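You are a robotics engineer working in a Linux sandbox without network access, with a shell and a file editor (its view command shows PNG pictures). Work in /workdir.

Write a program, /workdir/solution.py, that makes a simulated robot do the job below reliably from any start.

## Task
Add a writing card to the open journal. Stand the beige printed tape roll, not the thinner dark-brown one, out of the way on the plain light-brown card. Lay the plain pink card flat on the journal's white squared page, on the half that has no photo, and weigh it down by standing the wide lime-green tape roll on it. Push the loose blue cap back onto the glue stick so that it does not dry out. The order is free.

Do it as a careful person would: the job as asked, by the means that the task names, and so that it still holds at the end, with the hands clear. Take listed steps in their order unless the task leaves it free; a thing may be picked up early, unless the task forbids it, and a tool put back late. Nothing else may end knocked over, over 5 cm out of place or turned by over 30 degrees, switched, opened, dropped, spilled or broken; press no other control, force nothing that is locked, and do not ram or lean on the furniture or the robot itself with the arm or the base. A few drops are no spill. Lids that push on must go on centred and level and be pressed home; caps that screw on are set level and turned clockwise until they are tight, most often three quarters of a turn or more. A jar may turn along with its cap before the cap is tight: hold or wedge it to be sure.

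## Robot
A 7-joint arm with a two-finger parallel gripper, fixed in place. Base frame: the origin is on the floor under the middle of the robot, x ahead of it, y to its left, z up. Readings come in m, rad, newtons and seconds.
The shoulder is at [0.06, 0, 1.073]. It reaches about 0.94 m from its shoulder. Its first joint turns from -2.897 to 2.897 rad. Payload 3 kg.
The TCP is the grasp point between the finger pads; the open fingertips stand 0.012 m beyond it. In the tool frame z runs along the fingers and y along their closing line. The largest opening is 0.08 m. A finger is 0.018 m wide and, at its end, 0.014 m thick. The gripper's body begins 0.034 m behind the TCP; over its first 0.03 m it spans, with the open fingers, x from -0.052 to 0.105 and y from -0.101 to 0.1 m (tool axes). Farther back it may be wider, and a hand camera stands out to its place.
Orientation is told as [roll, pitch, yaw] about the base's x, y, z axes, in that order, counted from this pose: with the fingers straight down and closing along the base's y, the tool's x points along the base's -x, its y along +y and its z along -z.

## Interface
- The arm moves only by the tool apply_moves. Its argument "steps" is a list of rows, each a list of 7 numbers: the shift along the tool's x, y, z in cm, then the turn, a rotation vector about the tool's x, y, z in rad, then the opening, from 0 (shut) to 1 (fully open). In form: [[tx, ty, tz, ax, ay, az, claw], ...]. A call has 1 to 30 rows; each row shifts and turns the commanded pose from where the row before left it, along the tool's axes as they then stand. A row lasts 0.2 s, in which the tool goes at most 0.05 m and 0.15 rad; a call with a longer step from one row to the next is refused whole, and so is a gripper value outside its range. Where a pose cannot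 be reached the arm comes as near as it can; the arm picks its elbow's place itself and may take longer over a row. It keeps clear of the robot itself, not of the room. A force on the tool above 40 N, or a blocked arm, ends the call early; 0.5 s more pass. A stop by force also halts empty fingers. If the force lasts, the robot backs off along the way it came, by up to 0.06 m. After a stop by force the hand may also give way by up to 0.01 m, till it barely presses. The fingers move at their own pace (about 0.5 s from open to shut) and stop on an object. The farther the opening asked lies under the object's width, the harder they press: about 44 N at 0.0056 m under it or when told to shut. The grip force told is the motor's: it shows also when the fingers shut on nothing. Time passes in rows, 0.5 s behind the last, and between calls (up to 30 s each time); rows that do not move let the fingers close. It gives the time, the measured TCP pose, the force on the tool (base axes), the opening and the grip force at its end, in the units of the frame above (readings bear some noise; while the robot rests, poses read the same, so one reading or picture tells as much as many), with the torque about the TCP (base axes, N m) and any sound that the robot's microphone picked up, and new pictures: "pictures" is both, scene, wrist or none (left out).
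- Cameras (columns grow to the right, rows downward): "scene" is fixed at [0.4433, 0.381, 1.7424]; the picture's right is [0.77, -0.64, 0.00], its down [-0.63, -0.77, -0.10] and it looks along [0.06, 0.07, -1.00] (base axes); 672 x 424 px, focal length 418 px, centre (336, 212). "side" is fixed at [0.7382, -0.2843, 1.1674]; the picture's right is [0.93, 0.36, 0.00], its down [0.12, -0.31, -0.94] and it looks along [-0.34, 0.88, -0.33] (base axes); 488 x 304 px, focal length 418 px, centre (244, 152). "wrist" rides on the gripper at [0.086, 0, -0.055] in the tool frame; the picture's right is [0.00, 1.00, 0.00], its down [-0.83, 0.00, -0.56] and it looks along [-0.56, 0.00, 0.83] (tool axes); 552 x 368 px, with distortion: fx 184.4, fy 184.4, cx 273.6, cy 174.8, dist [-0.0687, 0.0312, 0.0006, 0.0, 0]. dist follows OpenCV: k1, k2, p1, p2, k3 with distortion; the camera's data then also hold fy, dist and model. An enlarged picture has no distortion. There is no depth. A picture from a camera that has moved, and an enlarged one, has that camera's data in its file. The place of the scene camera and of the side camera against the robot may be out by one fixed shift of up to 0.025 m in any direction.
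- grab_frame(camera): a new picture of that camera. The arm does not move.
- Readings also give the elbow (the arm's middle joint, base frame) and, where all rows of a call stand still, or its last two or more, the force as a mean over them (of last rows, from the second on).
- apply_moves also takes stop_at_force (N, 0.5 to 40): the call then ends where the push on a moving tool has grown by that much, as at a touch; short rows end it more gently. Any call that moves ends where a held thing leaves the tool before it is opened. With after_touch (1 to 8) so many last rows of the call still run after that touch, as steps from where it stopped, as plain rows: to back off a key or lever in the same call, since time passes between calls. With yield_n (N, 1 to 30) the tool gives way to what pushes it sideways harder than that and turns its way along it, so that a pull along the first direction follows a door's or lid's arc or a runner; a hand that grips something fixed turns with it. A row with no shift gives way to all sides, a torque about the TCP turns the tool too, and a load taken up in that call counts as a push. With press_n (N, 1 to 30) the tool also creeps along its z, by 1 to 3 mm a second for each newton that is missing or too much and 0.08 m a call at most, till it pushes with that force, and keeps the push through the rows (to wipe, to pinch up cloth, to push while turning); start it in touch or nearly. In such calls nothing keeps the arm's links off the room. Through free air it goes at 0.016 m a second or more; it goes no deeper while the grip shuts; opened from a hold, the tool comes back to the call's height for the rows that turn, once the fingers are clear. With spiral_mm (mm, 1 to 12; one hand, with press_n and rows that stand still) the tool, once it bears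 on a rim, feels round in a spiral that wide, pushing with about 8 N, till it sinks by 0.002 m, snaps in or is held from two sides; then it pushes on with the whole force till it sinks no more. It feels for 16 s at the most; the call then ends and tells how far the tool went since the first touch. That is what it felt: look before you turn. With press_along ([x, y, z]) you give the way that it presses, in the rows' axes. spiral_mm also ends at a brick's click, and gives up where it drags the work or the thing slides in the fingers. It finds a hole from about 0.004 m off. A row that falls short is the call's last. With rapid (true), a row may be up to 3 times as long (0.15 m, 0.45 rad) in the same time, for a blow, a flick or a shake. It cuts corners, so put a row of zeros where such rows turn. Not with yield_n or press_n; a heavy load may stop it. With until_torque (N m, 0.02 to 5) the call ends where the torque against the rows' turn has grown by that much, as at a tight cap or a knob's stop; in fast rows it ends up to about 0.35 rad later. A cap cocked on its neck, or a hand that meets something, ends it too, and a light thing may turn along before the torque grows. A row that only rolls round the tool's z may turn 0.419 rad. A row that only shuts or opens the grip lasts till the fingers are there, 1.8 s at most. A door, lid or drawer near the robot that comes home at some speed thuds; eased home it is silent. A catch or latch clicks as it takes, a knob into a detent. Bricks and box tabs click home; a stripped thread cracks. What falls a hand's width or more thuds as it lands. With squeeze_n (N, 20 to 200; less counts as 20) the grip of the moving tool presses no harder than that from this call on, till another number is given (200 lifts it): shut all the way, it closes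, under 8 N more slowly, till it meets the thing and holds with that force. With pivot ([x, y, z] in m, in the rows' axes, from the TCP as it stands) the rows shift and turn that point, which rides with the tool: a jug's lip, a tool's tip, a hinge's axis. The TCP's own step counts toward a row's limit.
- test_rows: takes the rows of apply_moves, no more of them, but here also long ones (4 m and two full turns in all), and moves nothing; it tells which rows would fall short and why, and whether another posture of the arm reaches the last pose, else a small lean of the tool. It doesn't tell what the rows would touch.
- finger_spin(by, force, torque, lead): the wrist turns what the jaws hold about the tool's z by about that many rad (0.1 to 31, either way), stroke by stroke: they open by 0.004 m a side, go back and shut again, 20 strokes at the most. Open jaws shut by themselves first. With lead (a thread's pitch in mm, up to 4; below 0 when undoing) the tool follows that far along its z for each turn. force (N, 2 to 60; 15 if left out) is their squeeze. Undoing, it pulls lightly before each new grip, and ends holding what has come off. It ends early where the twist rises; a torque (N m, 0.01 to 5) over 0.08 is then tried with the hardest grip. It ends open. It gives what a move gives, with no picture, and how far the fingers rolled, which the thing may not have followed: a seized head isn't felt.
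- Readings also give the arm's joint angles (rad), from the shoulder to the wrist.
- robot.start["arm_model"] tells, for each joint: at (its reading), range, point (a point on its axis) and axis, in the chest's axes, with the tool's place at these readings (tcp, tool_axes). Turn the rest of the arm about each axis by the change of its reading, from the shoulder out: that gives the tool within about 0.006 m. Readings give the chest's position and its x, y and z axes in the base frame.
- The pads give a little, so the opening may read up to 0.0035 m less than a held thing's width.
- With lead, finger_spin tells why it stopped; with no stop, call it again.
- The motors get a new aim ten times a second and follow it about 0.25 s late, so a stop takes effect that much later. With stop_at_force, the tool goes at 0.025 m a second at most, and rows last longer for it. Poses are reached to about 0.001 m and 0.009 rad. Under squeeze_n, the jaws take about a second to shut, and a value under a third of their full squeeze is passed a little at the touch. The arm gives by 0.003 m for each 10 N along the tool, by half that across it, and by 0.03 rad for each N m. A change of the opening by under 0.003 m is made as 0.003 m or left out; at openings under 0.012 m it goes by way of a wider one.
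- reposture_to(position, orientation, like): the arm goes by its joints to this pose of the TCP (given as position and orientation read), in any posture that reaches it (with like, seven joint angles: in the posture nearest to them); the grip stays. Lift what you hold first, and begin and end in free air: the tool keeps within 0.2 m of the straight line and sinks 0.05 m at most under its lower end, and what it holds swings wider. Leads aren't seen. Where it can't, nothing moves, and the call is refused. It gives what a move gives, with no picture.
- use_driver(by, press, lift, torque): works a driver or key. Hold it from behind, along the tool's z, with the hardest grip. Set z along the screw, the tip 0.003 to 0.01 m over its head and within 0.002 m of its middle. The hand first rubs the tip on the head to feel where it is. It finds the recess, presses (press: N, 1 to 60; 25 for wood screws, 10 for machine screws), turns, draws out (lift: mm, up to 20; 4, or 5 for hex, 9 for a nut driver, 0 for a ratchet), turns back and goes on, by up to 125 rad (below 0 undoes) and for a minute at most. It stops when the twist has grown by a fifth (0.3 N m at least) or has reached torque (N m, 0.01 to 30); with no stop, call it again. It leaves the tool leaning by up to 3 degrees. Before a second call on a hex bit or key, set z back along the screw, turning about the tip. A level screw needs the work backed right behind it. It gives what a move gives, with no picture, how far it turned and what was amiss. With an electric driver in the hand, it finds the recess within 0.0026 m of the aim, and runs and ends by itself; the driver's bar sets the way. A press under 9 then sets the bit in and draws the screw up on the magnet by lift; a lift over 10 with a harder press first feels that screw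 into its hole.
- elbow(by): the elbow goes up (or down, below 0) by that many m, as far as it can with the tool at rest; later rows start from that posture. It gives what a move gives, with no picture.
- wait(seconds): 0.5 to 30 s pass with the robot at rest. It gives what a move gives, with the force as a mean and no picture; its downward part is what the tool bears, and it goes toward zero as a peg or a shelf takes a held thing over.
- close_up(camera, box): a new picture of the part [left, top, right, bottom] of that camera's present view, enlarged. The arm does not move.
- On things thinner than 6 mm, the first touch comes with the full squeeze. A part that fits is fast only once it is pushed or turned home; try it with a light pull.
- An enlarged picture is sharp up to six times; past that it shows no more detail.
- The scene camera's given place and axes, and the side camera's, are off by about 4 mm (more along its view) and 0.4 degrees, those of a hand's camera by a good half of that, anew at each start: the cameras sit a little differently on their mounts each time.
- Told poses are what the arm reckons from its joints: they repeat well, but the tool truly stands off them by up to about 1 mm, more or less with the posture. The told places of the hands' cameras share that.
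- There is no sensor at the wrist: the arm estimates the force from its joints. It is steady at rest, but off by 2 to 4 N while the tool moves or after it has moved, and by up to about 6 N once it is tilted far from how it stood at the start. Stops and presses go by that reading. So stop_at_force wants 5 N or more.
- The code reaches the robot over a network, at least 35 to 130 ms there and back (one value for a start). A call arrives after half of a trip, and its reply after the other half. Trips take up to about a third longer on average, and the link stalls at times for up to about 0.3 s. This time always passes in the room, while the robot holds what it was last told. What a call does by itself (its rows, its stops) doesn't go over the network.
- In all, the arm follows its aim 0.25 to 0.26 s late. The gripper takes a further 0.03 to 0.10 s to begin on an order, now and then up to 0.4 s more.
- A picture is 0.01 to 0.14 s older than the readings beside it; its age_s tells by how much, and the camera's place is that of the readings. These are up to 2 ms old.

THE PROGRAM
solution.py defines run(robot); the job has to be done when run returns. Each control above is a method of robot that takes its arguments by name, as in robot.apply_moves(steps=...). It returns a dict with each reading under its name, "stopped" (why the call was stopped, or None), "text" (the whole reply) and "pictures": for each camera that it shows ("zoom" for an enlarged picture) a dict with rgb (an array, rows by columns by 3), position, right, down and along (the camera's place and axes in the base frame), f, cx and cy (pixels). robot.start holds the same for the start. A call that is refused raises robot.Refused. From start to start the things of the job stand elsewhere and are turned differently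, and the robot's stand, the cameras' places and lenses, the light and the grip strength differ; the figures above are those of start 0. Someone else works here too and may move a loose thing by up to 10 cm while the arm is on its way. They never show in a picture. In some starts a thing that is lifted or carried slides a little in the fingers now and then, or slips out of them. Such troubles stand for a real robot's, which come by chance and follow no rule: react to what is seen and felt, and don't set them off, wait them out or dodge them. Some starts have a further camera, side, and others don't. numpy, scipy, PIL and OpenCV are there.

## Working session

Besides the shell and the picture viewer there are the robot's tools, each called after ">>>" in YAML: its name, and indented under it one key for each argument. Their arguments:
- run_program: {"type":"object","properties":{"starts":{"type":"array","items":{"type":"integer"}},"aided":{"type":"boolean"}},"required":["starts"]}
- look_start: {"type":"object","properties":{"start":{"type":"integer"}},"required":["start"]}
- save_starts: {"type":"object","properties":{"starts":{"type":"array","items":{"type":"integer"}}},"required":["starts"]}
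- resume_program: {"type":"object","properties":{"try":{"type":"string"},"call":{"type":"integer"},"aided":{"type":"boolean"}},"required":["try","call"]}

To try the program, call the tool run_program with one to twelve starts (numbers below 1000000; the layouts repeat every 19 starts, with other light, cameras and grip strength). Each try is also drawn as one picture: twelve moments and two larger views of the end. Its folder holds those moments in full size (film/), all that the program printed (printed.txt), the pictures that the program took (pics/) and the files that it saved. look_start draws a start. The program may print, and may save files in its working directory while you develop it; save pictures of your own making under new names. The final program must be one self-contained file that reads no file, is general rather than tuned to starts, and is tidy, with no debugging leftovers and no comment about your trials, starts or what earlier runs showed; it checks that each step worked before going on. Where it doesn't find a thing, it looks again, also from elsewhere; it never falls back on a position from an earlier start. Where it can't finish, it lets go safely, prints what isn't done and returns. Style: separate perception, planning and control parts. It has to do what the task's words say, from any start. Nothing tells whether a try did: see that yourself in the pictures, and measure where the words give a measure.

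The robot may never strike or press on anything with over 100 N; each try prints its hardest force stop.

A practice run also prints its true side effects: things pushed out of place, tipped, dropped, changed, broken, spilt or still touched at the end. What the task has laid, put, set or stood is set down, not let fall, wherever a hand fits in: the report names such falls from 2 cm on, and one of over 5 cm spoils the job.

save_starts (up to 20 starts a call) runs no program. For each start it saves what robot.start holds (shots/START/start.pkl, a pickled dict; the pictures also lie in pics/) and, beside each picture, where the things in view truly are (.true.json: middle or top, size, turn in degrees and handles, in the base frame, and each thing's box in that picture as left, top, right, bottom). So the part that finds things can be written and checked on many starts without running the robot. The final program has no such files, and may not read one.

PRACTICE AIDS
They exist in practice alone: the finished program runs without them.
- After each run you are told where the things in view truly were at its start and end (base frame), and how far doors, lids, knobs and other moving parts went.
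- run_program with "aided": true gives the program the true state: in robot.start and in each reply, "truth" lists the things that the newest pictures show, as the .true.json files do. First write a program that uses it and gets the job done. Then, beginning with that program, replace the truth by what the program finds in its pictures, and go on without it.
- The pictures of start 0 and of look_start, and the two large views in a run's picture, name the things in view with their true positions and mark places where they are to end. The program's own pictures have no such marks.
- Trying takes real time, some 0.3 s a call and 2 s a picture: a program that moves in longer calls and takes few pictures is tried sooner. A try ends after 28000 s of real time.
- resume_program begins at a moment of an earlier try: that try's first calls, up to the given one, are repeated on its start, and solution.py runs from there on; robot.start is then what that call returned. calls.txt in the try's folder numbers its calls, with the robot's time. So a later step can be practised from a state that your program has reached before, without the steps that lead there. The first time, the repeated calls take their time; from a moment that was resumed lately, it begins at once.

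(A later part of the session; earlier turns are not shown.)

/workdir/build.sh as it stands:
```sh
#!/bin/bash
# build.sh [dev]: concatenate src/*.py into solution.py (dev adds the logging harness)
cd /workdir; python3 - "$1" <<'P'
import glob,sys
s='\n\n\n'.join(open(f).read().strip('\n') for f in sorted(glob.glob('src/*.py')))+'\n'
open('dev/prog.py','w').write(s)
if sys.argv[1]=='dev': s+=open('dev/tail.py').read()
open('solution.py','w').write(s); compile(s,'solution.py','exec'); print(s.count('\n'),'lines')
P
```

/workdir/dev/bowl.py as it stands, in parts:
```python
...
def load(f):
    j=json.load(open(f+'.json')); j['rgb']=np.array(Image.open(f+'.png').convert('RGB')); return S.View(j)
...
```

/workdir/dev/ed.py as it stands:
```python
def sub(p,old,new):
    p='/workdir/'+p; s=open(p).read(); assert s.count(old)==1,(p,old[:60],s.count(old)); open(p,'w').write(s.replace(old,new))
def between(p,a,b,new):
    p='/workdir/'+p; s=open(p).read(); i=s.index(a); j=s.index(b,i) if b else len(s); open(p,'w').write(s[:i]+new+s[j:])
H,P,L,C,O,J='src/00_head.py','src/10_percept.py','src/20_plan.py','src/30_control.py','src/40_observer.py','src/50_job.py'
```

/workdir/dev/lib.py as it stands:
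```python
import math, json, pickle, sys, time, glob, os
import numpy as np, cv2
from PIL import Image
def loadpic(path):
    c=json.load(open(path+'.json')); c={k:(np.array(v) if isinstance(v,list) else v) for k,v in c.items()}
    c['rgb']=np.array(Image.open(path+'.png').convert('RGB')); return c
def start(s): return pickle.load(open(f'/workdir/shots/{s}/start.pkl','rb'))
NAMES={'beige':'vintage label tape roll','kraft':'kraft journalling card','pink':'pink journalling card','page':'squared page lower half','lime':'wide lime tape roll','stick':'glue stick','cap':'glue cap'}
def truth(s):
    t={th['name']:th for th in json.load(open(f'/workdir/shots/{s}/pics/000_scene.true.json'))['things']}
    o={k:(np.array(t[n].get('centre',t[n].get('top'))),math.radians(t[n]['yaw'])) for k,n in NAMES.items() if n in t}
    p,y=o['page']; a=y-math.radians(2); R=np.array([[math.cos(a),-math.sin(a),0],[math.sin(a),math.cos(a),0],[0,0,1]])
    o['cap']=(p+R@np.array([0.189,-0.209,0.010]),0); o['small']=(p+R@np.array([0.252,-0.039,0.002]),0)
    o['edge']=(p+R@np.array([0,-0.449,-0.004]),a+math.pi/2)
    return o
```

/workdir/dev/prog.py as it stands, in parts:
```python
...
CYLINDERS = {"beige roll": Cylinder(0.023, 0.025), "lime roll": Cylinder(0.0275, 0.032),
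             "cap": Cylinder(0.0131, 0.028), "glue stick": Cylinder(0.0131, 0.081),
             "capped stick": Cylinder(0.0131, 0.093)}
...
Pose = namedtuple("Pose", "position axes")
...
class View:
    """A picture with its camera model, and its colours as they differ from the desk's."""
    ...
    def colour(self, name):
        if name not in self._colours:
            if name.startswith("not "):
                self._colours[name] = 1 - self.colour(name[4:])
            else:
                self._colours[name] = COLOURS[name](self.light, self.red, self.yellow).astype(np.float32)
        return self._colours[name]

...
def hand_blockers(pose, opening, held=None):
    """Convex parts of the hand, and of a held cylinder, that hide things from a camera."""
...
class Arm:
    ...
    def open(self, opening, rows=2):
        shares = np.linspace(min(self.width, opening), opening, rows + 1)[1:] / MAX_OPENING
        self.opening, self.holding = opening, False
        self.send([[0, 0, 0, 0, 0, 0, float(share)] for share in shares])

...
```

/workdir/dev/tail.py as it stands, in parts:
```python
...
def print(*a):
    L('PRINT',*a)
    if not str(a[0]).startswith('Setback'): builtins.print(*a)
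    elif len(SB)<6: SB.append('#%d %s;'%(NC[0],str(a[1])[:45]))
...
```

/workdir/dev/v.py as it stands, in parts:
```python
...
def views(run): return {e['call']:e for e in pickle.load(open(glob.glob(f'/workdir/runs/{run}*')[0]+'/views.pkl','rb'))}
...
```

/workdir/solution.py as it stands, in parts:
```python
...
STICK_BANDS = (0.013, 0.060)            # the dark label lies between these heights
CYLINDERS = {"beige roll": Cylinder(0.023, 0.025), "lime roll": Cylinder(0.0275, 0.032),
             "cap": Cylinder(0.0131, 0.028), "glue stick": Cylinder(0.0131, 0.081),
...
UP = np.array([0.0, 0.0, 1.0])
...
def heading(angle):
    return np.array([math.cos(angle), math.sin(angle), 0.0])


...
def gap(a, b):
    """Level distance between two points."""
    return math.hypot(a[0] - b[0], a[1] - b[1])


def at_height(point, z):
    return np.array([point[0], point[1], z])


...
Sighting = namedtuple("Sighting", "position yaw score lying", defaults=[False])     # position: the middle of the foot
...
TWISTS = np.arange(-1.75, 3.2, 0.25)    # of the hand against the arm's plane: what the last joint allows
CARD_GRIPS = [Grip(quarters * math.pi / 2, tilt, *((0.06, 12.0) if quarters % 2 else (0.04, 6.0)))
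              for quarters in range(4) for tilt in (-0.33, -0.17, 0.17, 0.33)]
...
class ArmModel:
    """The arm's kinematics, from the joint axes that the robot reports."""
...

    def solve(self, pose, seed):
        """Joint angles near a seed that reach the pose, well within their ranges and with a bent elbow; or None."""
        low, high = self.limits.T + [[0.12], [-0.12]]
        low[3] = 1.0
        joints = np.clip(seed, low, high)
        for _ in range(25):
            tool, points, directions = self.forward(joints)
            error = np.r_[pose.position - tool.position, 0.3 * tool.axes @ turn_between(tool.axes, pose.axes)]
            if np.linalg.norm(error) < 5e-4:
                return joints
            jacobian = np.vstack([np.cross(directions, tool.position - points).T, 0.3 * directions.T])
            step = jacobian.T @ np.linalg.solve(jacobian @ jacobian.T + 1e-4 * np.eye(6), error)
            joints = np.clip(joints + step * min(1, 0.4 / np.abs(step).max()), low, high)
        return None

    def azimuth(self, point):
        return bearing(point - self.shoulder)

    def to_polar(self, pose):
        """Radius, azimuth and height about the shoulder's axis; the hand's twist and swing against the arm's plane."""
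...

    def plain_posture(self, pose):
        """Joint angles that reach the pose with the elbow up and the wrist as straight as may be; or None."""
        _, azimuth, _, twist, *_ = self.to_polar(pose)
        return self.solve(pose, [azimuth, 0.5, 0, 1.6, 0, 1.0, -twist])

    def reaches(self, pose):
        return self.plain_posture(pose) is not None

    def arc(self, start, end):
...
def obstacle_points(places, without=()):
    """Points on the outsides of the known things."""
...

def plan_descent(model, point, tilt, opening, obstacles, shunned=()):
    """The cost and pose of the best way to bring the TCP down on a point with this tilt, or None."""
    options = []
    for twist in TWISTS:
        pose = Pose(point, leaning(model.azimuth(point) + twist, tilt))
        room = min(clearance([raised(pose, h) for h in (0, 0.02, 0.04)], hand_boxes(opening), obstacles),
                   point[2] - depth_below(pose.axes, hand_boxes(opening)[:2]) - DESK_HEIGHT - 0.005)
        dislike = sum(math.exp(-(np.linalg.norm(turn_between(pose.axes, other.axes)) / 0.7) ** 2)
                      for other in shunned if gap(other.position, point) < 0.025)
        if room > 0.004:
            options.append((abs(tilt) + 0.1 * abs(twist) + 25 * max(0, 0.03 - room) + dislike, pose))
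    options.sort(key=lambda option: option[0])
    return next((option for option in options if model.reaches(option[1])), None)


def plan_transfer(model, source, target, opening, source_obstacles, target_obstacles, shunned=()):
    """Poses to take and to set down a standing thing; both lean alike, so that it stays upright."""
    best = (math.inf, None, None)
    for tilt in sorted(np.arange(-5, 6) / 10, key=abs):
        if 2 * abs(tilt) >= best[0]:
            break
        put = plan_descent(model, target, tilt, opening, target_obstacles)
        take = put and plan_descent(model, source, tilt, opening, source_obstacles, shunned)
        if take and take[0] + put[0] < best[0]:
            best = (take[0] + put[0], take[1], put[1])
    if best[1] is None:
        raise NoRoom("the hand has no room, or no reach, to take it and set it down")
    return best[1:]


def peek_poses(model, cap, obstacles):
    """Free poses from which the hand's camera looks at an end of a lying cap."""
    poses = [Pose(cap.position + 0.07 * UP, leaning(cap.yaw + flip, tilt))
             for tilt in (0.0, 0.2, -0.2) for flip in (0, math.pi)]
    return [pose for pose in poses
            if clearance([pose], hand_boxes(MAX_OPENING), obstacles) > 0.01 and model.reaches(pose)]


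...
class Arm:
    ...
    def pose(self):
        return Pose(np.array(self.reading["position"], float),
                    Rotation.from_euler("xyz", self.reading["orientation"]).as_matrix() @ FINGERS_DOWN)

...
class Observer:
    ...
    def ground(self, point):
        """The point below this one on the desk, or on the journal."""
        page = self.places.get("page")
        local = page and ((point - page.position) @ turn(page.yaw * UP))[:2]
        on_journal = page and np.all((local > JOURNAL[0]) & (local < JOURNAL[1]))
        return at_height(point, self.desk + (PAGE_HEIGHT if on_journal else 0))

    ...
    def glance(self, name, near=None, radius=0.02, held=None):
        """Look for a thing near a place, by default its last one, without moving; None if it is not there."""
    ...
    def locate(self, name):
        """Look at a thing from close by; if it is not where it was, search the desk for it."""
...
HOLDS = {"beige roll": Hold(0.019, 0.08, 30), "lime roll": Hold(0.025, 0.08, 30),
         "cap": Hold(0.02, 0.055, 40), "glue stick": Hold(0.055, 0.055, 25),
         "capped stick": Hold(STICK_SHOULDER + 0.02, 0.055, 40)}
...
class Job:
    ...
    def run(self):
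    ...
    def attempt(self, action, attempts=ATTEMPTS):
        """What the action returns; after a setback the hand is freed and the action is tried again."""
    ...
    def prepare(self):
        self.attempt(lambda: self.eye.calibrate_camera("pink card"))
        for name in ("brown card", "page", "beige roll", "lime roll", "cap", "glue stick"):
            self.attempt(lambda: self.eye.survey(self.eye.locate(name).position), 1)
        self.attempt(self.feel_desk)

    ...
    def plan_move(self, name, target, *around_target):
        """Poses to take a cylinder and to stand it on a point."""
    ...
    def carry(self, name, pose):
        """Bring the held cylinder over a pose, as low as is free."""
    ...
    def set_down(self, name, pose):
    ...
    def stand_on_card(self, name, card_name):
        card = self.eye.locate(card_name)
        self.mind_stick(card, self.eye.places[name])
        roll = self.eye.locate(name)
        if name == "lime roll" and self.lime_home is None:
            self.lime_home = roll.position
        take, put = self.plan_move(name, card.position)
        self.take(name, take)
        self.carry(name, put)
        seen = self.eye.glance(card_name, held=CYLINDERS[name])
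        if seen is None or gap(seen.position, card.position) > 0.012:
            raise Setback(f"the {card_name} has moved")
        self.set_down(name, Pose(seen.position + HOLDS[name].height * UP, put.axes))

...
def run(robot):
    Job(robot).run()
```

```bash
cd /workdir; PYTHONPATH=dev python3 - <<'E'
from ed import *
sub(L,'''    def solve(self, pose, seed):
        """Joint angles near a seed that reach the pose, well within their ranges and with a bent elbow; or None."""
        low, high = self.limits.T + [[0.12], [-0.12]]
        low[3] = 1.0
''','''    def solve(self, pose, seed, bend=ELBOW_BEND):
        """Joint angles near a seed that reach the pose, well within their ranges and with a bent elbow; or None."""
        low, high = self.limits.T + [[0.12], [-0.12]]
        low[3] = bend
''')
sub(L,'''    def plain_posture(self, pose):''','''    def plain_posture(self, pose, bend=ELBOW_BEND):''')
sub(L,'''[azimuth, 0.5, 0, 1.6, 0, 1.0, -twist])

    def reaches(self, pose):
        return self.plain_posture(pose) is not None
''','''[azimuth, 0.5, 0, 1.6, 0, 1.0, -twist], bend)

    def reaches(self, pose, bend=ELBOW_BEND):
        return self.plain_posture(pose, bend) is not None
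''')
sub(L,'''CARD_GRIPS = [''','''ELBOW_BEND, STRETCHED_BEND = 1.0, 0.7   # at least; the arm stretches only where leaning the hand is not enough
CARD_GRIPS = [''')
sub(L,'''    return next((option for option in options if model.reaches(option[1])), None)
''','''    bend = ELBOW_BEND if abs(tilt) < 0.45 else STRETCHED_BEND
    return next((option for option in options if model.reaches(option[1], bend)), None)
''')
sub(L,'sorted(np.arange(-5, 6) / 10, key=abs)','sorted(np.arange(-6, 6) / 10, key=abs)')
E
./build.sh; awk 'length>120' solution.py; python3 dev/st4.py | tail -7
cat > dev/y12.py <<'E'
def _run(robot):
    job=Job(robot); prepare=job.prepare
    def staged():
        prepare(); eye=job.eye
        s=eye.locate('lime roll'); r=gap(s.position,job.model.shoulder)
        out=heading(job.model.azimuth(s.position)); side=np.cross(UP,out)
        a,b=(0.037,0.045) if r>0.83 else (0.06,0.03) if r>0.8 else (0.045,0.06) if r>0.7 else (0.055,0.03)
        def move():
            eye.locate('lime roll')
            take,put=job.plan_move('lime roll',s.position+a*out+b*side)
            job.take('lime roll',take); job.set_down('lime roll',put); return True
        builtins.print('staged',job.attempt(move),round(r,3),'->',round(gap(eye.locate('lime roll').position,job.model.shoulder),3),'rim',round(np.hypot(*(eye.bystanders-eye.places['lime roll'].position).T[:2]).min(),3))
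        eye.surveyed=eye.surveyed[:-1]
    job.prepare=staged
    job.run()
E
./build.sh dev; cat solution.py dev/y12.py > s.tmp && mv s.tmp solution.py
```

```text
1907 lines
313 r 0.838 rim dir -0.05
 0.09                     |                    | 28: NO ROOM        | 21: NO ROOM        | 22: NO ROOM        |                    |                    
 0.07                     | 59: NO ROOM        | 46: NO ROOM        | 41: NO ROOM        | 42: NO ROOM        | 45: NO ROOM        |                    
 0.05                     | 76: NO ROOM        | 65: NO ROOM        | 60: NO ROOM        | 61: NO ROOM        | 64: NO ROOM        |                    
 0.03 109:tw 3.00 t 0.5 47 | 94:tw 3.00 t 0.5 40 | 85:tw 3.00 t 0.5 39 | 80:tw 2.75 t 0.5 33 | 81:tw 3.00 t 0.5 34 | 83:tw 3.00 t 0.5 34 | 94:tw 3.00 t 0.5 32 
 0.00 134:tw 2.25 t 0.5 66 |122:tw 3.00 t 0.4 45 |114:tw 3.00 t 0.4 44 |110:tw 3.00 t 0.4 41 |111:tw 3.00 t 0.4 38 |113:tw 3.00 t 0.4 39 |121:tw 2.50 t 0.5 26 
-0.03 161:tw 0.00 t-0.3 90 |151:tw 0.00 t-0.2 90 |144:tw 0.00 t-0.2 94 |140:tw 0.00 t-0.2 96 |141:tw 0.00 t-0.2 95 |143:tw 0.00 t-0.2 92 |149:tw 0.00 t-0.3 91 
1976 lines
```

>>> run_program:
  starts: [1026,408,421,420]
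  aided: true

```text
start 1026: the program ran to its end; ended at 321 s after 231 calls; force stops 0; side effects: none; picture: runs/066_start1026/film.png
truly, at the start (base frame, m): vintage label tape roll middle [0.449, 0.684, 0.767], turned -25.0 degrees; kraft journalling card middle [0.346, 0.486, 0.75], turned 51.0 degrees; pink journalling card middle [0.413, 0.318, 0.75], turned -154.0 degrees; squared page lower half top [0.471, 0.699, 0.754], turned 2.0 degrees; wide lime tape roll middle [0.209, 0.731, 0.766], turned 157.0 degrees; glue stick middle [0.759, 0.343, 0.79], turned 45.0 degrees
truly, at the end (base frame, m): vintage label tape roll middle [0.347, 0.488, 0.763], turned -26.0 degrees; kraft journalling card middle [0.346, 0.486, 0.75], turned 51.0 degrees; pink journalling card middle [0.468, 0.7, 0.755], turned -180.0 degrees; squared page lower half top [0.471, 0.699, 0.754], turned 2.0 degrees; wide lime tape roll middle [0.467, 0.699, 0.771], turned 138.0 degrees; glue stick middle [0.759, 0.343, 0.79], turned 44.0 degrees; glue cap middle [0.759, 0.343, 0.829], turned -24.0 degrees; double-sided tape roll middle [0.838, 0.588, 0.754], turned -93.0 degrees; small kraft tape roll middle [0.723, 0.66, 0.756], turned -78.0 degrees; playground photo middle [0.808, 0.661, 0.751], its own corners [[0.78, 0.599, 0.751], [0.856, 0.613, 0.751], [0.835, 0.723, 0.751], [0.76, 0.709, 0.751]], 100% lying open; botanical book page middle [0.828, 0.658, 0.75], its own corners [[0.79, 0.57, 0.75], [0.908, 0.605, 0.75], [0.866, 0.747, 0.75], [0.748, 0.712, 0.75]], 100% lying open; bead page marker middle [0.537, 0.643, 0.755], turned to 0.4 degrees (shut -100.0, open 100.0); bead page marker middle [0.521, 0.642, 0.755], turned to 0.4 degrees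 (shut -100.0, open 100.0); black tape roll middle [0.717, 0.719, 0.756], turned -125.0 degrees; navy tape roll middle [0.794, 0.715, 0.757], turned 16.0 degrees; poem page middle [0.906, 0.685, 0.751], its own corners [[0.795, 0.633, 0.751], [0.935, 0.566, 0.75], [1.015, 0.737, 0.763], [0.878, 0.805, 0.75]], 100% lying open
truly, parts that move: bead page marker turns from -100 (shut) to 100 (open) degrees: 0.4 at the start, 0.4 to 0.4 on the way, 0.4 at the end; bead page marker turns from -100 (shut) to 100 (open) degrees: 0.4 at the start, 0.4 to 0.4 on the way, 0.4 at the end; squared page turns from 0 (shut) to 180 (open) degrees: 180 at the start, 180 to 180.1 on the way, 180 at the end; journal front cover turns from 0 (shut) to 180 (open) degrees: 180 at the start, 180 to 180 on the way, 180 at the end; checked page turns from 0 (shut) to 180 (open) degrees: -0 at the start, -0 to -0 on the way, -0 at the end; tea-stained page turns from 0 (shut) to 180 (open) degrees: -0 at the start, -0 to -0 on the way, -0 at the end; blue page turns from 0 (shut) to 180 (open) degrees: -0 at the start, -0 to -0 on the way, -0 at the end; wallet flap turns from 179 (shut) to 0 (open) degrees: -0 at the start, -0 to -0 on the way, -0 at the end
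staged True 0.744 -> 0.791 rim 0.051
All done.
card [0.4 2.5] -2 lime [0.1 1. ] beige [ 2.  -1.2] |

start 408: the program ran to its end; ended at 1194 s after 700 calls; force stops 0; side effects: none; picture: runs/066_start408/film.png
truly, at the start (base frame, m): vintage label tape roll middle [0.598, 0.552, 0.767], turned 152.0 degrees; kraft journalling card middle [0.228, 0.457, 0.75], turned -107.0 degrees; pink journalling card middle [0.327, 0.315, 0.75], turned 86.0 degrees; squared page lower half top [0.58, 0.55, 0.754], turned -43.0 degrees; wide lime tape roll middle [0.417, 0.758, 0.766], turned 112.0 degrees; glue stick middle [0.637, -0.063, 0.79], turned -111.0 degrees; pen cap middle [0.254, 0.664, 0.756], turned -43.0 degrees; black journal pen middle [0.214, 0.701, 0.755], turned -43.0 degrees; glue cap middle [0.566, 0.269, 0.764], turned -45.0 degrees
truly, at the end (base frame, m): vintage label tape roll middle [0.23, 0.456, 0.763], turned 175.0 degrees; kraft journalling card middle [0.228, 0.457, 0.75], turned -107.0 degrees; pink journalling card middle [0.58, 0.552, 0.755], turned 135.0 degrees; squared page lower half top [0.58, 0.55, 0.754], turned -43.0 degrees; wide lime tape roll middle [0.401, 0.813, 0.766], turned 129.0 degrees; glue stick middle [0.638, -0.062, 0.79], turned -112.0 degrees; glue cap middle [0.638, -0.062, 0.829], turned 137.0 degrees; double-sided tape roll middle [0.761, 0.212, 0.754], turned -138.0 degrees; botanical book page middle [0.804, 0.269, 0.75], its own corners [[0.714, 0.233, 0.75], [0.822, 0.175, 0.75], [0.893, 0.305, 0.75], [0.785, 0.363, 0.75]], 100% lying open; playground photo middle [0.791, 0.285, 0.751], its own corners [[0.728, 0.261, 0.751], [0.791, 0.218, 0.751], [0.854, 0.31, 0.751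], [0.791, 0.353, 0.751]], 100% lying open; poem page middle [0.878, 0.233, 0.751], its own corners [[0.762, 0.275, 0.751], [0.814, 0.128, 0.75], [0.991, 0.192, 0.763], [0.942, 0.338, 0.75]], 100% lying open; small kraft tape roll middle [0.731, 0.344, 0.756], turned -123.0 degrees
truly, parts that move: squared page turns from 0 (shut) to 180 (open) degrees: 180 at the start, 180 to 180 on the way, 180 at the end; journal front cover turns from 0 (shut) to 180 (open) degrees: 180 at the start, 180 to 180 on the way, 180 at the end; checked page turns from 0 (shut) to 180 (open) degrees: -0 at the start, -0 to -0 on the way, -0 at the end; tea-stained page turns from 0 (shut) to 180 (open) degrees: -0 at the start, -0 to -0 on the way, -0 at the end; blue page turns from 0 (shut) to 180 (open) degrees: -0 at the start, -0 to -0 on the way, -0 at the end; bead page marker turns from -100 (shut) to 100 (open) degrees: 0.4 at the start, 0.4 to 0.4 on the way, 0.4 at the end; bead page marker turns from -100 (shut) to 100 (open) degrees: 0.4 at the start, 0.4 to 0.4 on the way, 0.4 at the end; wallet flap turns from 179 (shut) to 0 (open) degrees: -0 at the start, -0 to -0 on the way, -0 at the end
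staged True 0.838 -> 0.876 rim 0.086
Not done: stand the lime tape roll on the pink card
card [-1.  -0.6] -2 lime [ 69.4 312.8] beige [-0.3 -1.2] | #275 the pink card has moved; #303 the pink card has moved; #328 it slipped out of the fingers; #347 the pink card has moved; #375 the pink card has moved; #401 it slipped out of the fingers;

start 421: the program ran to its end; ended at 1135 s after 617 calls; force stops 0; side effects: none; picture: runs/066_start421/film.png
truly, at the start (base frame, m): vintage label tape roll middle [0.631, 0.505, 0.767], turned -54.0 degrees; kraft journalling card middle [0.302, 0.394, 0.75], turned 59.0 degrees; pink journalling card middle [0.405, 0.268, 0.75], turned 140.0 degrees; squared page lower half top [0.65, 0.48, 0.754], turned -43.0 degrees; wide lime tape roll middle [0.487, 0.687, 0.766], turned 112.0 degrees; glue stick middle [0.774, -0.097, 0.79], turned 30.0 degrees
truly, at the end (base frame, m): vintage label tape roll middle [0.303, 0.394, 0.763], turned -37.0 degrees; kraft journalling card middle [0.302, 0.394, 0.75], turned 59.0 degrees; pink journalling card middle [0.65, 0.482, 0.755], turned 135.0 degrees; squared page lower half top [0.65, 0.48, 0.754], turned -43.0 degrees; wide lime tape roll middle [0.58, 0.658, 0.772], turned 19.0 degrees; glue stick middle [0.773, -0.096, 0.79], turned 30.0 degrees; glue cap middle [0.773, -0.096, 0.829], turned -70.0 degrees; double-sided tape roll middle [0.832, 0.142, 0.754], turned -138.0 degrees; botanical book page middle [0.874, 0.199, 0.75], its own corners [[0.785, 0.163, 0.75], [0.893, 0.104, 0.75], [0.963, 0.235, 0.75], [0.855, 0.293, 0.75]], 100% lying open; playground photo middle [0.862, 0.215, 0.751], its own corners [[0.799, 0.19, 0.751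], [0.862, 0.147, 0.751], [0.925, 0.239, 0.751], [0.862, 0.283, 0.751]], 100% lying open; poem page middle [0.949, 0.162, 0.751], its own corners [[0.833, 0.204, 0.751], [0.884, 0.057, 0.75], [1.062, 0.122, 0.763], [1.013, 0.267, 0.75]], 100% lying open; small kraft tape roll middle [0.802, 0.274, 0.756], turned -123.0 degrees; navy tape roll middle [0.89, 0.263, 0.757], turned -29.0 degrees; charcoal tape roll middle [0.936, 0.241, 0.761], turned 18.0 degrees; peach paper sheet middle [0.948, 0.231, 0.75], its own corners [[0.844, 0.196, 0.75], [0.959, 0.121, 0.75], [1.053, 0.267, 0.75], [0.938, 0.341, 0.75]], 100% lying open; scalloped note card middle [0.946, 0.26, 0.751], its own corners [[0.908, 0.262, 0.751], [0.964, 0.226, 0.751], [0.985, 0.259, 0.75], [0.929, 0.295, 0.751]], 100% lying open
truly, parts that move: squared page turns from 0 (shut) to 180 (open) degrees: 180 at the start, 180 to 180 on the way, 180 at the end; journal front cover turns from 0 (shut) to 180 (open) degrees: 180 at the start, 180 to 180 on the way, 180 at the end; checked page turns from 0 (shut) to 180 (open) degrees: -0 at the start, -0 to -0 on the way, -0 at the end; tea-stained page turns from 0 (shut) to 180 (open) degrees: -0 at the start, -0 to -0 on the way, -0 at the end; blue page turns from 0 (shut) to 180 (open) degrees: -0 at the start, -0 to -0 on the way, -0 at the end; bead page marker turns from -100 (shut) to 100 (open) degrees: 0.4 at the start, 0.4 to 0.4 on the way, 0.4 at the end; bead page marker turns from -100 (shut) to 100 (open) degrees: 0.4 at the start, 0.4 to 0.4 on the way, 0.4 at the end; wallet flap turns from 179 (shut) to 0 (open) degrees: -0 at the start, -0 to -0 on the way, -0 at the end
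staged True 0.809 -> 0.867 rim 0.051
Not done: stand the lime tape roll on the pink card
card [0.4 1.6] -2 lime [ 86.4 170.6] beige [ 0.8 -1. ] | #236 the pink card has moved; #264 the pink card has moved; #292 the pink card has moved; #321 the pink card has moved; #349 the pink card has moved; #420 it slipped out of the fingers;

start 420: the program ran to its end; ended at 342 s after 246 calls; force stops 0; side effects: none; picture: runs/066_start420/film.png
truly, at the start (base frame, m): vintage label tape roll middle [0.649, -0.458, 0.767], turned 104.0 degrees; kraft journalling card middle [0.313, -0.299, 0.75], turned 146.0 degrees; pink journalling card middle [0.264, -0.472, 0.75], turned 47.0 degrees; squared page lower half top [0.649, -0.471, 0.754], turned -88.0 degrees; wide lime tape roll middle [0.681, -0.209, 0.766], turned 67.0 degrees; glue stick middle [0.209, -0.78, 0.79], turned 90.0 degrees; pen cap middle [0.499, -0.16, 0.756], turned -88.0 degrees; black journal pen middle [0.497, -0.106, 0.755], turned -88.0 degrees; meadow sticker photo middle [0.566, -0.077, 0.751], turned -90.0 degrees; beach sticker photo middle [0.566, 0.007, 0.751], turned -90.0 degrees; floral washi strip middle [0.642, -0.08, 0.751], turned -89.0 degrees; sticker liner board middle [0.63, -0.035, 0.751], turned -90.0 degrees
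truly, at the end (base frame, m): vintage label tape roll middle [0.312, -0.3, 0.763], turned 91.0 degrees; kraft journalling card middle [0.313, -0.299, 0.75], turned 146.0 degrees; pink journalling card middle [0.65, -0.47, 0.755], turned 90.0 degrees; squared page lower half top [0.649, -0.471, 0.754], turned -88.0 degrees; wide lime tape roll middle [0.645, -0.466, 0.771], turned 48.0 degrees; glue stick middle [0.209, -0.78, 0.79], turned 90.0 degrees; glue cap middle [0.209, -0.78, 0.829], turned -109.0 degrees; double-sided tape roll middle [0.538, -0.838, 0.754], turned 177.0 degrees; small kraft tape roll middle [0.61, -0.723, 0.756], turned -168.0 degrees; playground photo middle [0.611, -0.808, 0.751], its own corners [[0.549, -0.781, 0.751], [0.563, -0.856, 0.751], [0.673, -0.835, 0.751], [0.659, -0.76, 0.751]], 100% lying open; botanical book page middle [0.608, -0.828, 0.75], its own corners [[0.52, -0.79, 0.75], [0.555, -0.908, 0.75], [0.697, -0.866, 0.75], [0.662, -0.748, 0.75]], 100% lying open
truly, parts that move: bead page marker turns from -100 (shut) to 100 (open) degrees: 0.4 at the start, 0.4 to 0.4 on the way, 0.4 at the end; bead page marker turns from -100 (shut) to 100 (open) degrees: 0.4 at the start, 0.4 to 0.4 on the way, 0.4 at the end; bead page marker turns from -100 (shut) to 100 (open) degrees: 0.4 at the start, 0.4 to 0.4 on the way, 0.4 at the end; squared page turns from 0 (shut) to 180 (open) degrees: 180 at the start, 180 to 180.1 on the way, 180 at the end; journal front cover turns from 0 (shut) to 180 (open) degrees: 180 at the start, 180 to 180 on the way, 180 at the end; checked page turns from 0 (shut) to 180 (open) degrees: -0 at the start, -0 to -0 on the way, -0 at the end; tea-stained page turns from 0 (shut) to 180 (open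) degrees: -0 at the start, -0 to -0 on the way, -0 at the end; blue page turns from 0 (shut) to 180 (open) degrees: -0 at the start, -0 to -0 on the way, -0 at the end
staged True 0.655 -> 0.712 rim 0.051
All done.
card [0.5 1.8] -2 lime [-4.3  3.1] beige [-0.8 -0.1] |
```

```bash
cd /workdir; ./build.sh; for s in 408 421; do echo == $s; grep -n -A1 "plan_move lime" runs/066_start$s/log.txt | grep -e '->' | head -5 | cut -c1-170; done; awk '/plan_move lime/{c++} c==2' runs/066_start408/log.txt | head -48 | cut -c1-170; cat dev/v.py
```

```text
1907 lines
== 408
339-  -> [array([ 0.88,  1.18,  0.78,  3.  , -0.08, -0.59]), array([ 0.76,  0.81,  0.78, -1.5 ,  0.6 ,  0.04])]
386-  -> [array([ 0.88,  1.18,  0.78,  3.  , -0.08, -0.59]), array([ 0.76,  0.81,  0.78, -1.5 ,  0.6 ,  0.04])]
411-  -> [array([ 0.88,  1.18,  0.78,  3.  , -0.08, -0.59]), array([ 0.76,  0.81,  0.78, -1.5 ,  0.6 ,  0.04])]
459-  -> [array([ 0.88,  1.18,  0.78,  3.  , -0.08, -0.59]), array([ 0.76,  0.81,  0.78, -1.5 ,  0.6 ,  0.04])]
894-  -> [array([ 0.88,  1.18,  0.78,  3.  , -0.08, -0.59]), array([ 0.76,  0.81,  0.78, -1.5 ,  0.6 ,  0.04])]
== 421
310-  -> [array([ 0.87,  1.05,  0.78,  3.  , -0.07, -0.49]), array([ 0.76,  0.68,  0.78, -1.5 ,  0.5 ,  0.04])]
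357-  -> [array([ 0.87,  1.05,  0.78,  3.  , -0.07, -0.49]), array([ 0.76,  0.68,  0.78, -1.5 ,  0.5 ,  0.04])]
405-  -> [array([ 0.87,  1.05,  0.78,  3.  , -0.07, -0.49]), array([ 0.76,  0.68,  0.78, -1.5 ,  0.5 ,  0.04])]
453-  -> [array([ 0.86,  1.05,  0.78,  3.  , -0.07, -0.49]), array([ 0.76,  0.68,  0.78, -1.5 ,  0.5 ,  0.04])]
562-  -> [array([ 0.86,  1.05,  0.78,  2.75, -0.19, -0.46]), array([ 0.76,  0.68,  0.78, -1.5 ,  0.5 ,  0.04])]
plan_move lime roll
  #259 apply 4  t 404.7 [0.3585, 0.7326, 1.0195] F [-0.4, -0.9, 0.0] w 0.0799 q-0.4,0.3  
  #261 apply 2  t 406.0 [0.3133, 0.7524, 1.0211] F [-0.3, -1.1, 0.6] w 0.0799 q-0.3,0.3  
  #263 apply 3  t 407.5 [0.341, 0.6875, 1.0202] F [0.2, -1.8, 0.7] w 0.0799 q-0.4,0.3  
  -> [array([ 0.88,  1.18,  0.78,  2.75, -0.23, -0.55]), array([ 0.76,  0.81,  0.78, -1.5 ,  0.6 ,  0.04])]
take lime roll
  #265 apply 25  t 414.2 [0.3894, 0.8098, 0.8973] F [0.8, -1.6, 1.4] w 0.0799 q-0.0,-0.4  
  #266 apply 4  t 415.8 [0.3911, 0.8113, 0.8222] F [1.0, 1.0, 1.4] w 0.0799 q-0.0,-0.4  
  #267 SEE lime roll [0.3934 0.81   0.7503] 43.1 score 0.71  err [1.4 0. ]
  #268 apply 12 {'stop_at_force': 6} t 419.2 [0.3936, 0.8102, 0.7744] F [-1.1, -1.2, 2.0] w 0.0799 q-0.0,-0.4  
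  #269 SEE lime roll [0.3928 0.8099 0.7503] 42.9 score 0.60  err [ 0.8 -0.1]
  #270 apply 1 {'stop_at_force': 6} t 420.3 [0.3922, 0.8092, 0.7755] F [-0.2, -1.1, 0.2] w 0.0799 q-0.0,-0.4  
  #271 apply 3 {'squeeze_n': 30} t 422.6 [0.3922, 0.8092, 0.7755] F [-0.1, -1.1, 0.2] w 0.0552 q-0.0,-0.4  
carry lime roll
   TRUE wide lime [0.392, 0.81, 0.815] 142.0 0
  #272 apply 4  t 424.0 [0.3924, 0.8094, 0.8251] F [0.5, -0.4, 1.1] w 0.0552 q-0.0,-0.4  
   TRUE wide lime [0.532, 0.652, 0.818] -31.0 47
  #273 apply 30  t 430.7 [0.5297, 0.6454, 0.8244] F [-0.9, 0.1, 0.4] w 0.0552 q-0.1,0.5  
   TRUE wide lime [0.579, 0.552, 0.815] -127.0 1
  #274 apply 16  t 434.5 [0.5806, 0.5507, 0.8247] F [1.8, 1.3, 0.0] w 0.0547 q-0.2,0.8  
  #275 SEE pink card None r 0.02 []
PRINT Setback: the pink card has moved
recover
set_down lime roll
carry lime roll
  #276 apply 1  t 435.6 [0.5802, 0.5507, 0.8255] F [1.7, 0.0, -0.2] w 0.0547 q-0.2,0.8  
   TRUE wide lime [0.472, 0.731, 0.818] 44.0 46
  #277 apply 30  t 442.2 [0.474, 0.7255, 0.8255] F [1.5, -0.4, 1.3] w 0.0547 q-0.0,0.1  
   TRUE wide lime [0.395, 0.812, 0.816] 136.0 0
  #278 apply 16  t 446.1 [0.3939, 0.8104, 0.8253] F [0.2, -1.6, -0.4] w 0.0547 q-0.0,-0.4  
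  #279 apply 1  t 446.9 [0.3929, 0.8104, 0.8248] F [0.8, -1.6, -1.0] w 0.0547 q-0.1,-0.4  
   TRUE wide lime [0.394, 0.811, 0.783] 137.0 0
  #280 apply 8 {'stop_at_force': 6} t 449.1 [0.3928, 0.8097, 0.7929] F [-0.4, -0.4, 1.9] w 0.0547 q-0.0,-0.4  
   TRUE wide lime [0.394, 0.811, 0.773] 137.0 0
  #281 apply 30 {'stop_at_force': 5} t 455.8 [0.3925, 0.8095, 0.7832] F [-1.0, 0.1, 1.4] w 0.0547 q-0.0,-0.4  
   TRUE wide lime [0.394, 0.811, 0.768] 137.0 0
  #282 apply 15 {'stop_at_force': 5} t 459.4 [0.3926, 0.8094, 0.777] F [-0.8, -0.7, 1.3] w 0.0547 q-0.1,-0.4  
  #283 apply 2  t 460.5 [0.393, 0.8094, 0.7774] F [-1.0, -0.1, 1.9] w 0.0799 q-0.1,-0.4  
  #284 apply 3  t 461.8 [0.3927, 0.8096, 0.8165] F [0.4, 0.8, -0.4] w 0.0799 q-0.1,-0.4  
  #285 apply 2  t 462.8 [0.3928, 0.8097, 0.8169] F [0.4, 0.8, -0.2] w 0.0799 q-0.1,-0.4  
  #286 apply 5  t 464.4 [0.3937, 0.8094, 0.9074] F [-0.9, -0.4, 1.9] w 0.0799 q-0.0,-0.4  
locate lime roll
  #287 apply 25  t 470.1 [0.3682, 0.7521, 0.9002] F [0.0, 0.7, 2.4] w 0.0799 q-0.3,0.4  
  #288 SEE lime roll [0.3954 0.812  0.7503] -113.1 score 0.97  err [0.4 1. ]
locate pink card
  #289 apply 9  t 473.0 [0.5825, 0.5527, 0.9012] F [1.8, 0.4, -0.8] w 0.0799 q-0.4,0.4  
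  #290 SEE pink card [0.5806 0.5514 0.7543] 45.3 score 1.00  err [ 0.6 -0.6]
locate lime roll
"""v.py run calls... : show the views of a run; with -c colour maps"""
from lib import *
from prog import *
def views(run): return {e['call']:e for e in pickle.load(open(glob.glob(f'/workdir/runs/{run}*')[0]+'/views.pkl','rb'))}
def mk(e,held=None): 
    P=Pose(*e['pose']); return View(e['pic'],P.axes@e.get('error',np.zeros(3)),hand_blockers(P,e['width'],held))
if __name__=='__main__':
    a=sys.argv[1:]; cols=[x[2:] for x in a if x.startswith('-c')]; a=[x for x in a if not x.startswith('-c')]
    V=views(a[0]); ims=[]
    for c in a[1:]:
        e=V[int(c)]; im=cv2.resize(e['pic']['rgb'],(480,320),interpolation=cv2.INTER_AREA); cv2.putText(im,c+' '+e.get('name',''),(3,14),0,0.5,(255,255,0),1); ims.append(im)
        for k in cols:
            v=mk(e); ch=[v.colour(n)*(0.4+0.6*v.clear) for n in k.split(',')]; ch+=[0*ch[0]]*(3-len(ch)); ims.append(cv2.resize((np.dstack(ch)*255).astype(np.uint8),(480,320)))
    n=4 if len(ims)>3 else len(ims)
    while len(ims)%n: ims.append(0*ims[0])
    Image.fromarray(np.vstack([np.hstack(ims[i:i+n]) for i in range(0,len(ims),n)])).save('/workdir/view/out.png')
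```

```bash
cd /workdir; cat dev/lib.py | head -20; cat dev/prog.py | head; grep -n "SEE pink card" runs/066_start421/log.txt | grep None | head -3; grep -B3 -A1 "SEE pink card" runs/039_start313/log.txt | grep -A3 "w 0.05" | tail -8 | cut -c1-150; grep -h "slipped" -B4 runs/066_start{408,421}/log.txt | grep "left the" | cut -c1-200; python3 - <<'E'
import sys,pickle
sys.path.insert(0,'.')
import numpy as np,cv2
from PIL import Image
from solution import *
tiles=[]
for run,call in (('066_start408',275),('066_start421',236)):
    e={e['call']:e for e in pickle.load(open(f'runs/{run}/views.pkl','rb'))}[call]
    P=Pose(*e['pose']); v=View(e['pic'],P.axes@e['error'],hand_blockers(P,e['width'],CYLINDERS['lime roll']))
    a=cv2.resize(v.rgb,(552,368)); b=cv2.resize((np.dstack([v.colour('pink'),v.clear*0.5,0*v.clear])*255).astype(np.uint8),(552,368))
    tiles.append(np.hstack([a,b]))
Image.fromarray(np.vstack(tiles)).save('dev/far.png')
E
```

```text
import math, json, pickle, sys, time, glob, os
import numpy as np, cv2
from PIL import Image
def loadpic(path):
    c=json.load(open(path+'.json')); c={k:(np.array(v) if isinstance(v,list) else v) for k,v in c.items()}
    c['rgb']=np.array(Image.open(path+'.png').convert('RGB')); return c
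def start(s): return pickle.load(open(f'/workdir/shots/{s}/start.pkl','rb'))
NAMES={'beige':'vintage label tape roll','kraft':'kraft journalling card','pink':'pink journalling card','page':'squared page lower half','lime':'wide lime tape roll','stick':'glue stick','cap':'glue cap'}
def truth(s):
    t={th['name']:th for th in json.load(open(f'/workdir/shots/{s}/pics/000_scene.true.json'))['things']}
    o={k:(np.array(t[n].get('centre',t[n].get('top'))),math.radians(t[n]['yaw'])) for k,n in NAMES.items() if n in t}
    p,y=o['page']; a=y-math.radians(2); R=np.array([[math.cos(a),-math.sin(a),0],[math.sin(a),math.cos(a),0],[0,0,1]])
    o['cap']=(p+R@np.array([0.189,-0.209,0.010]),0); o['small']=(p+R@np.array([0.252,-0.039,0.002]),0)
    o['edge']=(p+R@np.array([0,-0.449,-0.004]),a+math.pi/2)
    return o
"""Add a writing card to the open journal and cap the glue stick.

Parts: geometry, perception (pictures -> places of things), planning (places ->
poses and routes), control (poses -> robot calls) and the job itself.
Lengths are in metres and angles in radians, in the robot's base frame.
"""
import math
from collections import namedtuple

import cv2
225:  #199 SEE pink card None r 0.02 []
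279:  #236 SEE pink card None r 0.02 []
326:  #264 SEE pink card None r 0.02 []
  #228 apply 12  t 385.4 [0.5816, 0.5506, 0.9004] F [-1.5, -1.7, -0.8] w 0.0552 q-0.4,0.3 
  #229 SEE pink card [0.5821 0.5499 0.7539] 45.2 score 0.65  err [ 1.1 -1.1]
  #230 SEE page [0.5813 0.5499 0.7499] 46.8 score 0.60  err [ 1.3 -1.1]
locate lime roll
  #231 apply 1  t 386.7 [0.5724, 0.541, 0.8987] F [-0.8, -0.7, 0.3] w 0.0552 q-0.4,0.3 
  #232 SEE lime roll [0.5833 0.552  0.7539] -135.3 score 0.76  err [1.3 0. ]
  #233 SEE pink card [0.5821 0.5501 0.7539] 45.3 score 0.65  err [ 1.1 -0.9]
  #234 apply 21  t 391.9 [0.5926, -0.0591, 0.8997] F [-0.4, 0.4, 0.2] w 0.0552 q-0.8,0.4 
  #328 apply 4  t 563.0 [0.3966, 0.8099, 0.824] F [0.6, -1.4, 1.2] w 0.0151 q0.1,-0.4 stopped in row 4: the held thing left the tool; the commanded pose is now the measured one 
  #401 apply 10  t 731.2 [0.6269, 0.107, 0.8697] F [1.2, -0.4, -0.6] w 0.0 q-0.6,0.4 stopped in row 6: the held thing left the tool; the commanded pose is now the measured one 
  #456 apply 11  t 814.2 [0.6281, 0.2096, 0.8703] F [-0.9, -0.8, -0.7] w 0.0 q-0.0,0.0 stopped in row 3: the held thing left the tool; the commanded pose is now the measured one thud
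  #420 apply 30  t 771.8 [0.54, 0.6831, 0.8458] F [0.0, -0.6, 0.5] w 0.0309 q0.1,-0.1 stopped in row 12: the held thing left the tool; the commanded pose is now the measured one 
  #496 apply 4  t 913.0 [0.5272, 0.7078, 0.8198] F [-0.7, -1.2, -0.6] w 0.0347 q0.0,-0.5 stopped in row 4: the held thing left the tool; the commanded pose is now the measured one 
  #565 apply 30  t 1056.3 [0.5723, 0.6446, 0.8451] F [-0.6, -1.0, 0.8] w 0.0279 q0.3,-0.2 stopped in row 14: the held thing left the tool; the commanded pose is now the measured one 
  #603 apply 4  t 1113.6 [0.584, 0.6612, 0.8244] F [-0.6, -1.6, -0.3] w 0.0354 q0.1,-0.7 stopped in row 4: the held thing left the tool; the commanded pose is now the measured one 
```

View /workdir/dev/far.png

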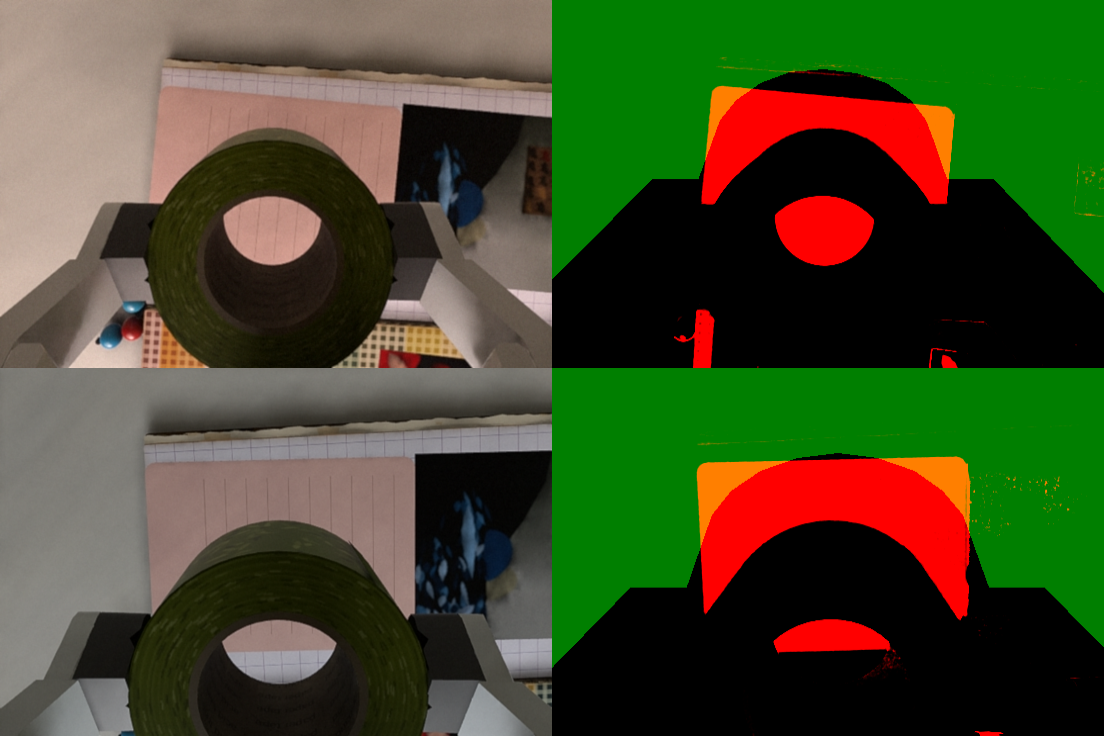

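```bash
cd /workdir; PYTHONPATH=dev python3 - <<'E'
from ed import *
sub(L,'''def plan_descent(model, point, tilt, opening, obstacles, shunned=()):
    """The cost and pose of the best way to bring the TCP down on a point with this tilt, or None."""
''','''def plan_descent(model, point, tilt, opening, obstacles, shunned=(), former_twist=None):
    """The cost and pose of the best way to bring the TCP down on a point with this tilt, or None.

    A hand that leans far had better keep its former twist, or what it holds tips on the way."""
''')
sub(L,'''        if room > 0.004:
            options.append((abs(tilt) + 0.1 * abs(twist) + 25 * max(0, 0.03 - room) + dislike, pose))
''','''        tipping = 0 if former_twist is None else 0.4 * abs(tilt * (twist - former_twist))
        if room > 0.004:
            options.append((abs(tilt) + 0.1 * abs(twist) + 25 * max(0, 0.03 - room) + dislike + tipping, pose))
''')
sub(L,'''        put = plan_descent(model, target, tilt, opening, target_obstacles)
        take = put and plan_descent(model, source, tilt, opening, source_obstacles, shunned)
        if take and take[0] + put[0] < best[0]:
''','''        take = plan_descent(model, source, tilt, opening, source_obstacles, shunned)
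        put = take and plan_descent(model, target, tilt, opening, target_obstacles, (), model.to_polar(take[1])[3])
        if put and take[0] + put[0] < best[0]:
''')
sub(L,'''def peek_poses(''','''def short_of(pose):
    """Where a hand that leans with its camera up has to stop, so that what it holds does not hide the pose's ground."""
    towards_camera = pose.axes[:, 0]
    return Pose(pose.position - 0.1 * max(towards_camera[2], 0) * at_height(towards_camera, 0), pose.axes)


def peek_poses(''')
sub(J,'''        self.carry(name, put)
        seen = self.eye.glance(card_name, held=CYLINDERS[name])
''','''        self.carry(name, short_of(put))
        seen = self.eye.glance(card_name, held=CYLINDERS[name])
''')
E
./build.sh; awk 'length>120' solution.py; cat > dev/cmp.py <<'E'
import sys,pickle,json,glob,importlib.util
import numpy as np
def mod(p,n):
    s=importlib.util.spec_from_file_location(n,p); m=importlib.util.module_from_spec(s); s.loader.exec_module(m); return m
A,B=mod('dev/clean_v3.py','a'),mod('solution.py','b')
sys.path.insert(0,'dev'); import lib
for n in range(19):
    T=lib.truth(n); st=lib.start(n); row=[]
    for M in (A,B):
        m=M.ArmModel(st); S=lambda k,z=0.75:M.Sighting(M.at_height(T[k][0],z),T[k][1],1)
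        pl={'beige roll':S('beige',0.754),'lime roll':S('lime'),'cap':S('cap'),'glue stick':S('stick')}
        out=[]
        for name,tgt,extra in (('beige roll',S('kraft').position,()),('lime roll',S('page',0.754).position,('beige roll',)),('cap',pl['glue stick'].position+0.065*M.UP,('glue stick',))):
            h=M.HOLDS[name]
            if name=='lime roll': pl['beige roll']=S('kraft')
            t,p=M.plan_transfer(m,pl[name].position+h.height*M.UP,tgt+h.height*M.UP,h.opening,M.obstacle_points(pl,(name,)),M.obstacle_points(pl,(name,*extra)))
            out.append('%5.2f %5.2f t%4.1f'%(m.to_polar(t)[3],m.to_polar(p)[3],np.arcsin(t.axes[2,0])))
        row.append(' | '.join(out).replace('-0.00',' 0.00').replace('-0.0 ',' 0.0 '))
    print(n,row[0],'' if row[0]==row[1] else '  ==> '+row[1])
E
python3 dev/cmp.py; ./build.sh dev; cat solution.py dev/y12.py > s.tmp && mv s.tmp solution.py
```

```text
1916 lines
0  0.00  0.00 t-0.1 |  0.00  0.00 t-0.2 |  0.00  0.00 t 0.0 
1  2.50  0.00 t 0.3 |  0.00  0.00 t-0.2 |  0.00  0.00 t-0.1   ==>  2.50  2.50 t 0.3 |  0.00  0.00 t-0.2 |  0.00  0.00 t-0.1
2  0.00  0.00 t 0.0 |  0.00  0.00 t 0.0 |  0.00  0.00 t-0.1 
3  0.00  0.00 t 0.0 |  0.00  0.00 t-0.2 |  0.00  0.00 t 0.0 
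4  2.75  0.00 t 0.3 |  0.00  0.00 t-0.2 |  0.00  0.00 t 0.0   ==>  2.75  2.75 t 0.3 |  0.00  0.00 t-0.2 |  0.00  0.00 t 0.0
5  0.00  0.00 t-0.1 |  0.00  0.00 t-0.1 |  0.00  0.00 t 0.0 
6  0.00  0.00 t 0.0 |  0.00  0.00 t 0.0 | -0.25  0.00 t 0.0 
7  0.00  0.00 t 0.0 |  0.00  0.00 t 0.0 |  0.00  0.00 t 0.0 
8  0.00  0.00 t 0.0 |  0.00  0.00 t 0.0 |  0.00  0.00 t 0.0 
9  0.00  0.00 t 0.0 |  3.00 -1.50 t 0.4 |  0.00  0.00 t 0.0   ==>  0.00  0.00 t 0.0 |  3.00  3.00 t 0.4 |  0.00  0.00 t 0.0
10  0.00  0.00 t-0.2 |  0.00  0.00 t-0.2 |  0.00  0.00 t 0.0 
11  0.00  0.00 t-0.1 |  0.00  0.00 t-0.1 |  0.00  0.00 t 0.0 
12  0.00  0.00 t-0.1 |  0.00  0.00 t-0.1 |  0.00  0.00 t 0.0 
13  0.00  0.00 t 0.0 |  0.00  0.00 t 0.0 |  0.00  0.00 t 0.0 
14  0.00  0.00 t 0.0 |  0.00  0.00 t 0.0 |  0.00  0.00 t 0.0 
15  0.00  0.00 t 0.0 |  0.00  0.00 t 0.0 |  3.00  0.00 t 0.0 
16  0.00  0.00 t-0.1 |  0.00  0.00 t-0.1 |  0.00  0.00 t 0.0 
17  0.00  0.00 t 0.0 |  0.00  0.00 t 0.0 |  0.00  0.00 t-0.1 
18  0.00  0.00 t 0.0 |  0.00  0.00 t-0.1 |  0.00  0.00 t 0.0 
1985 lines
```

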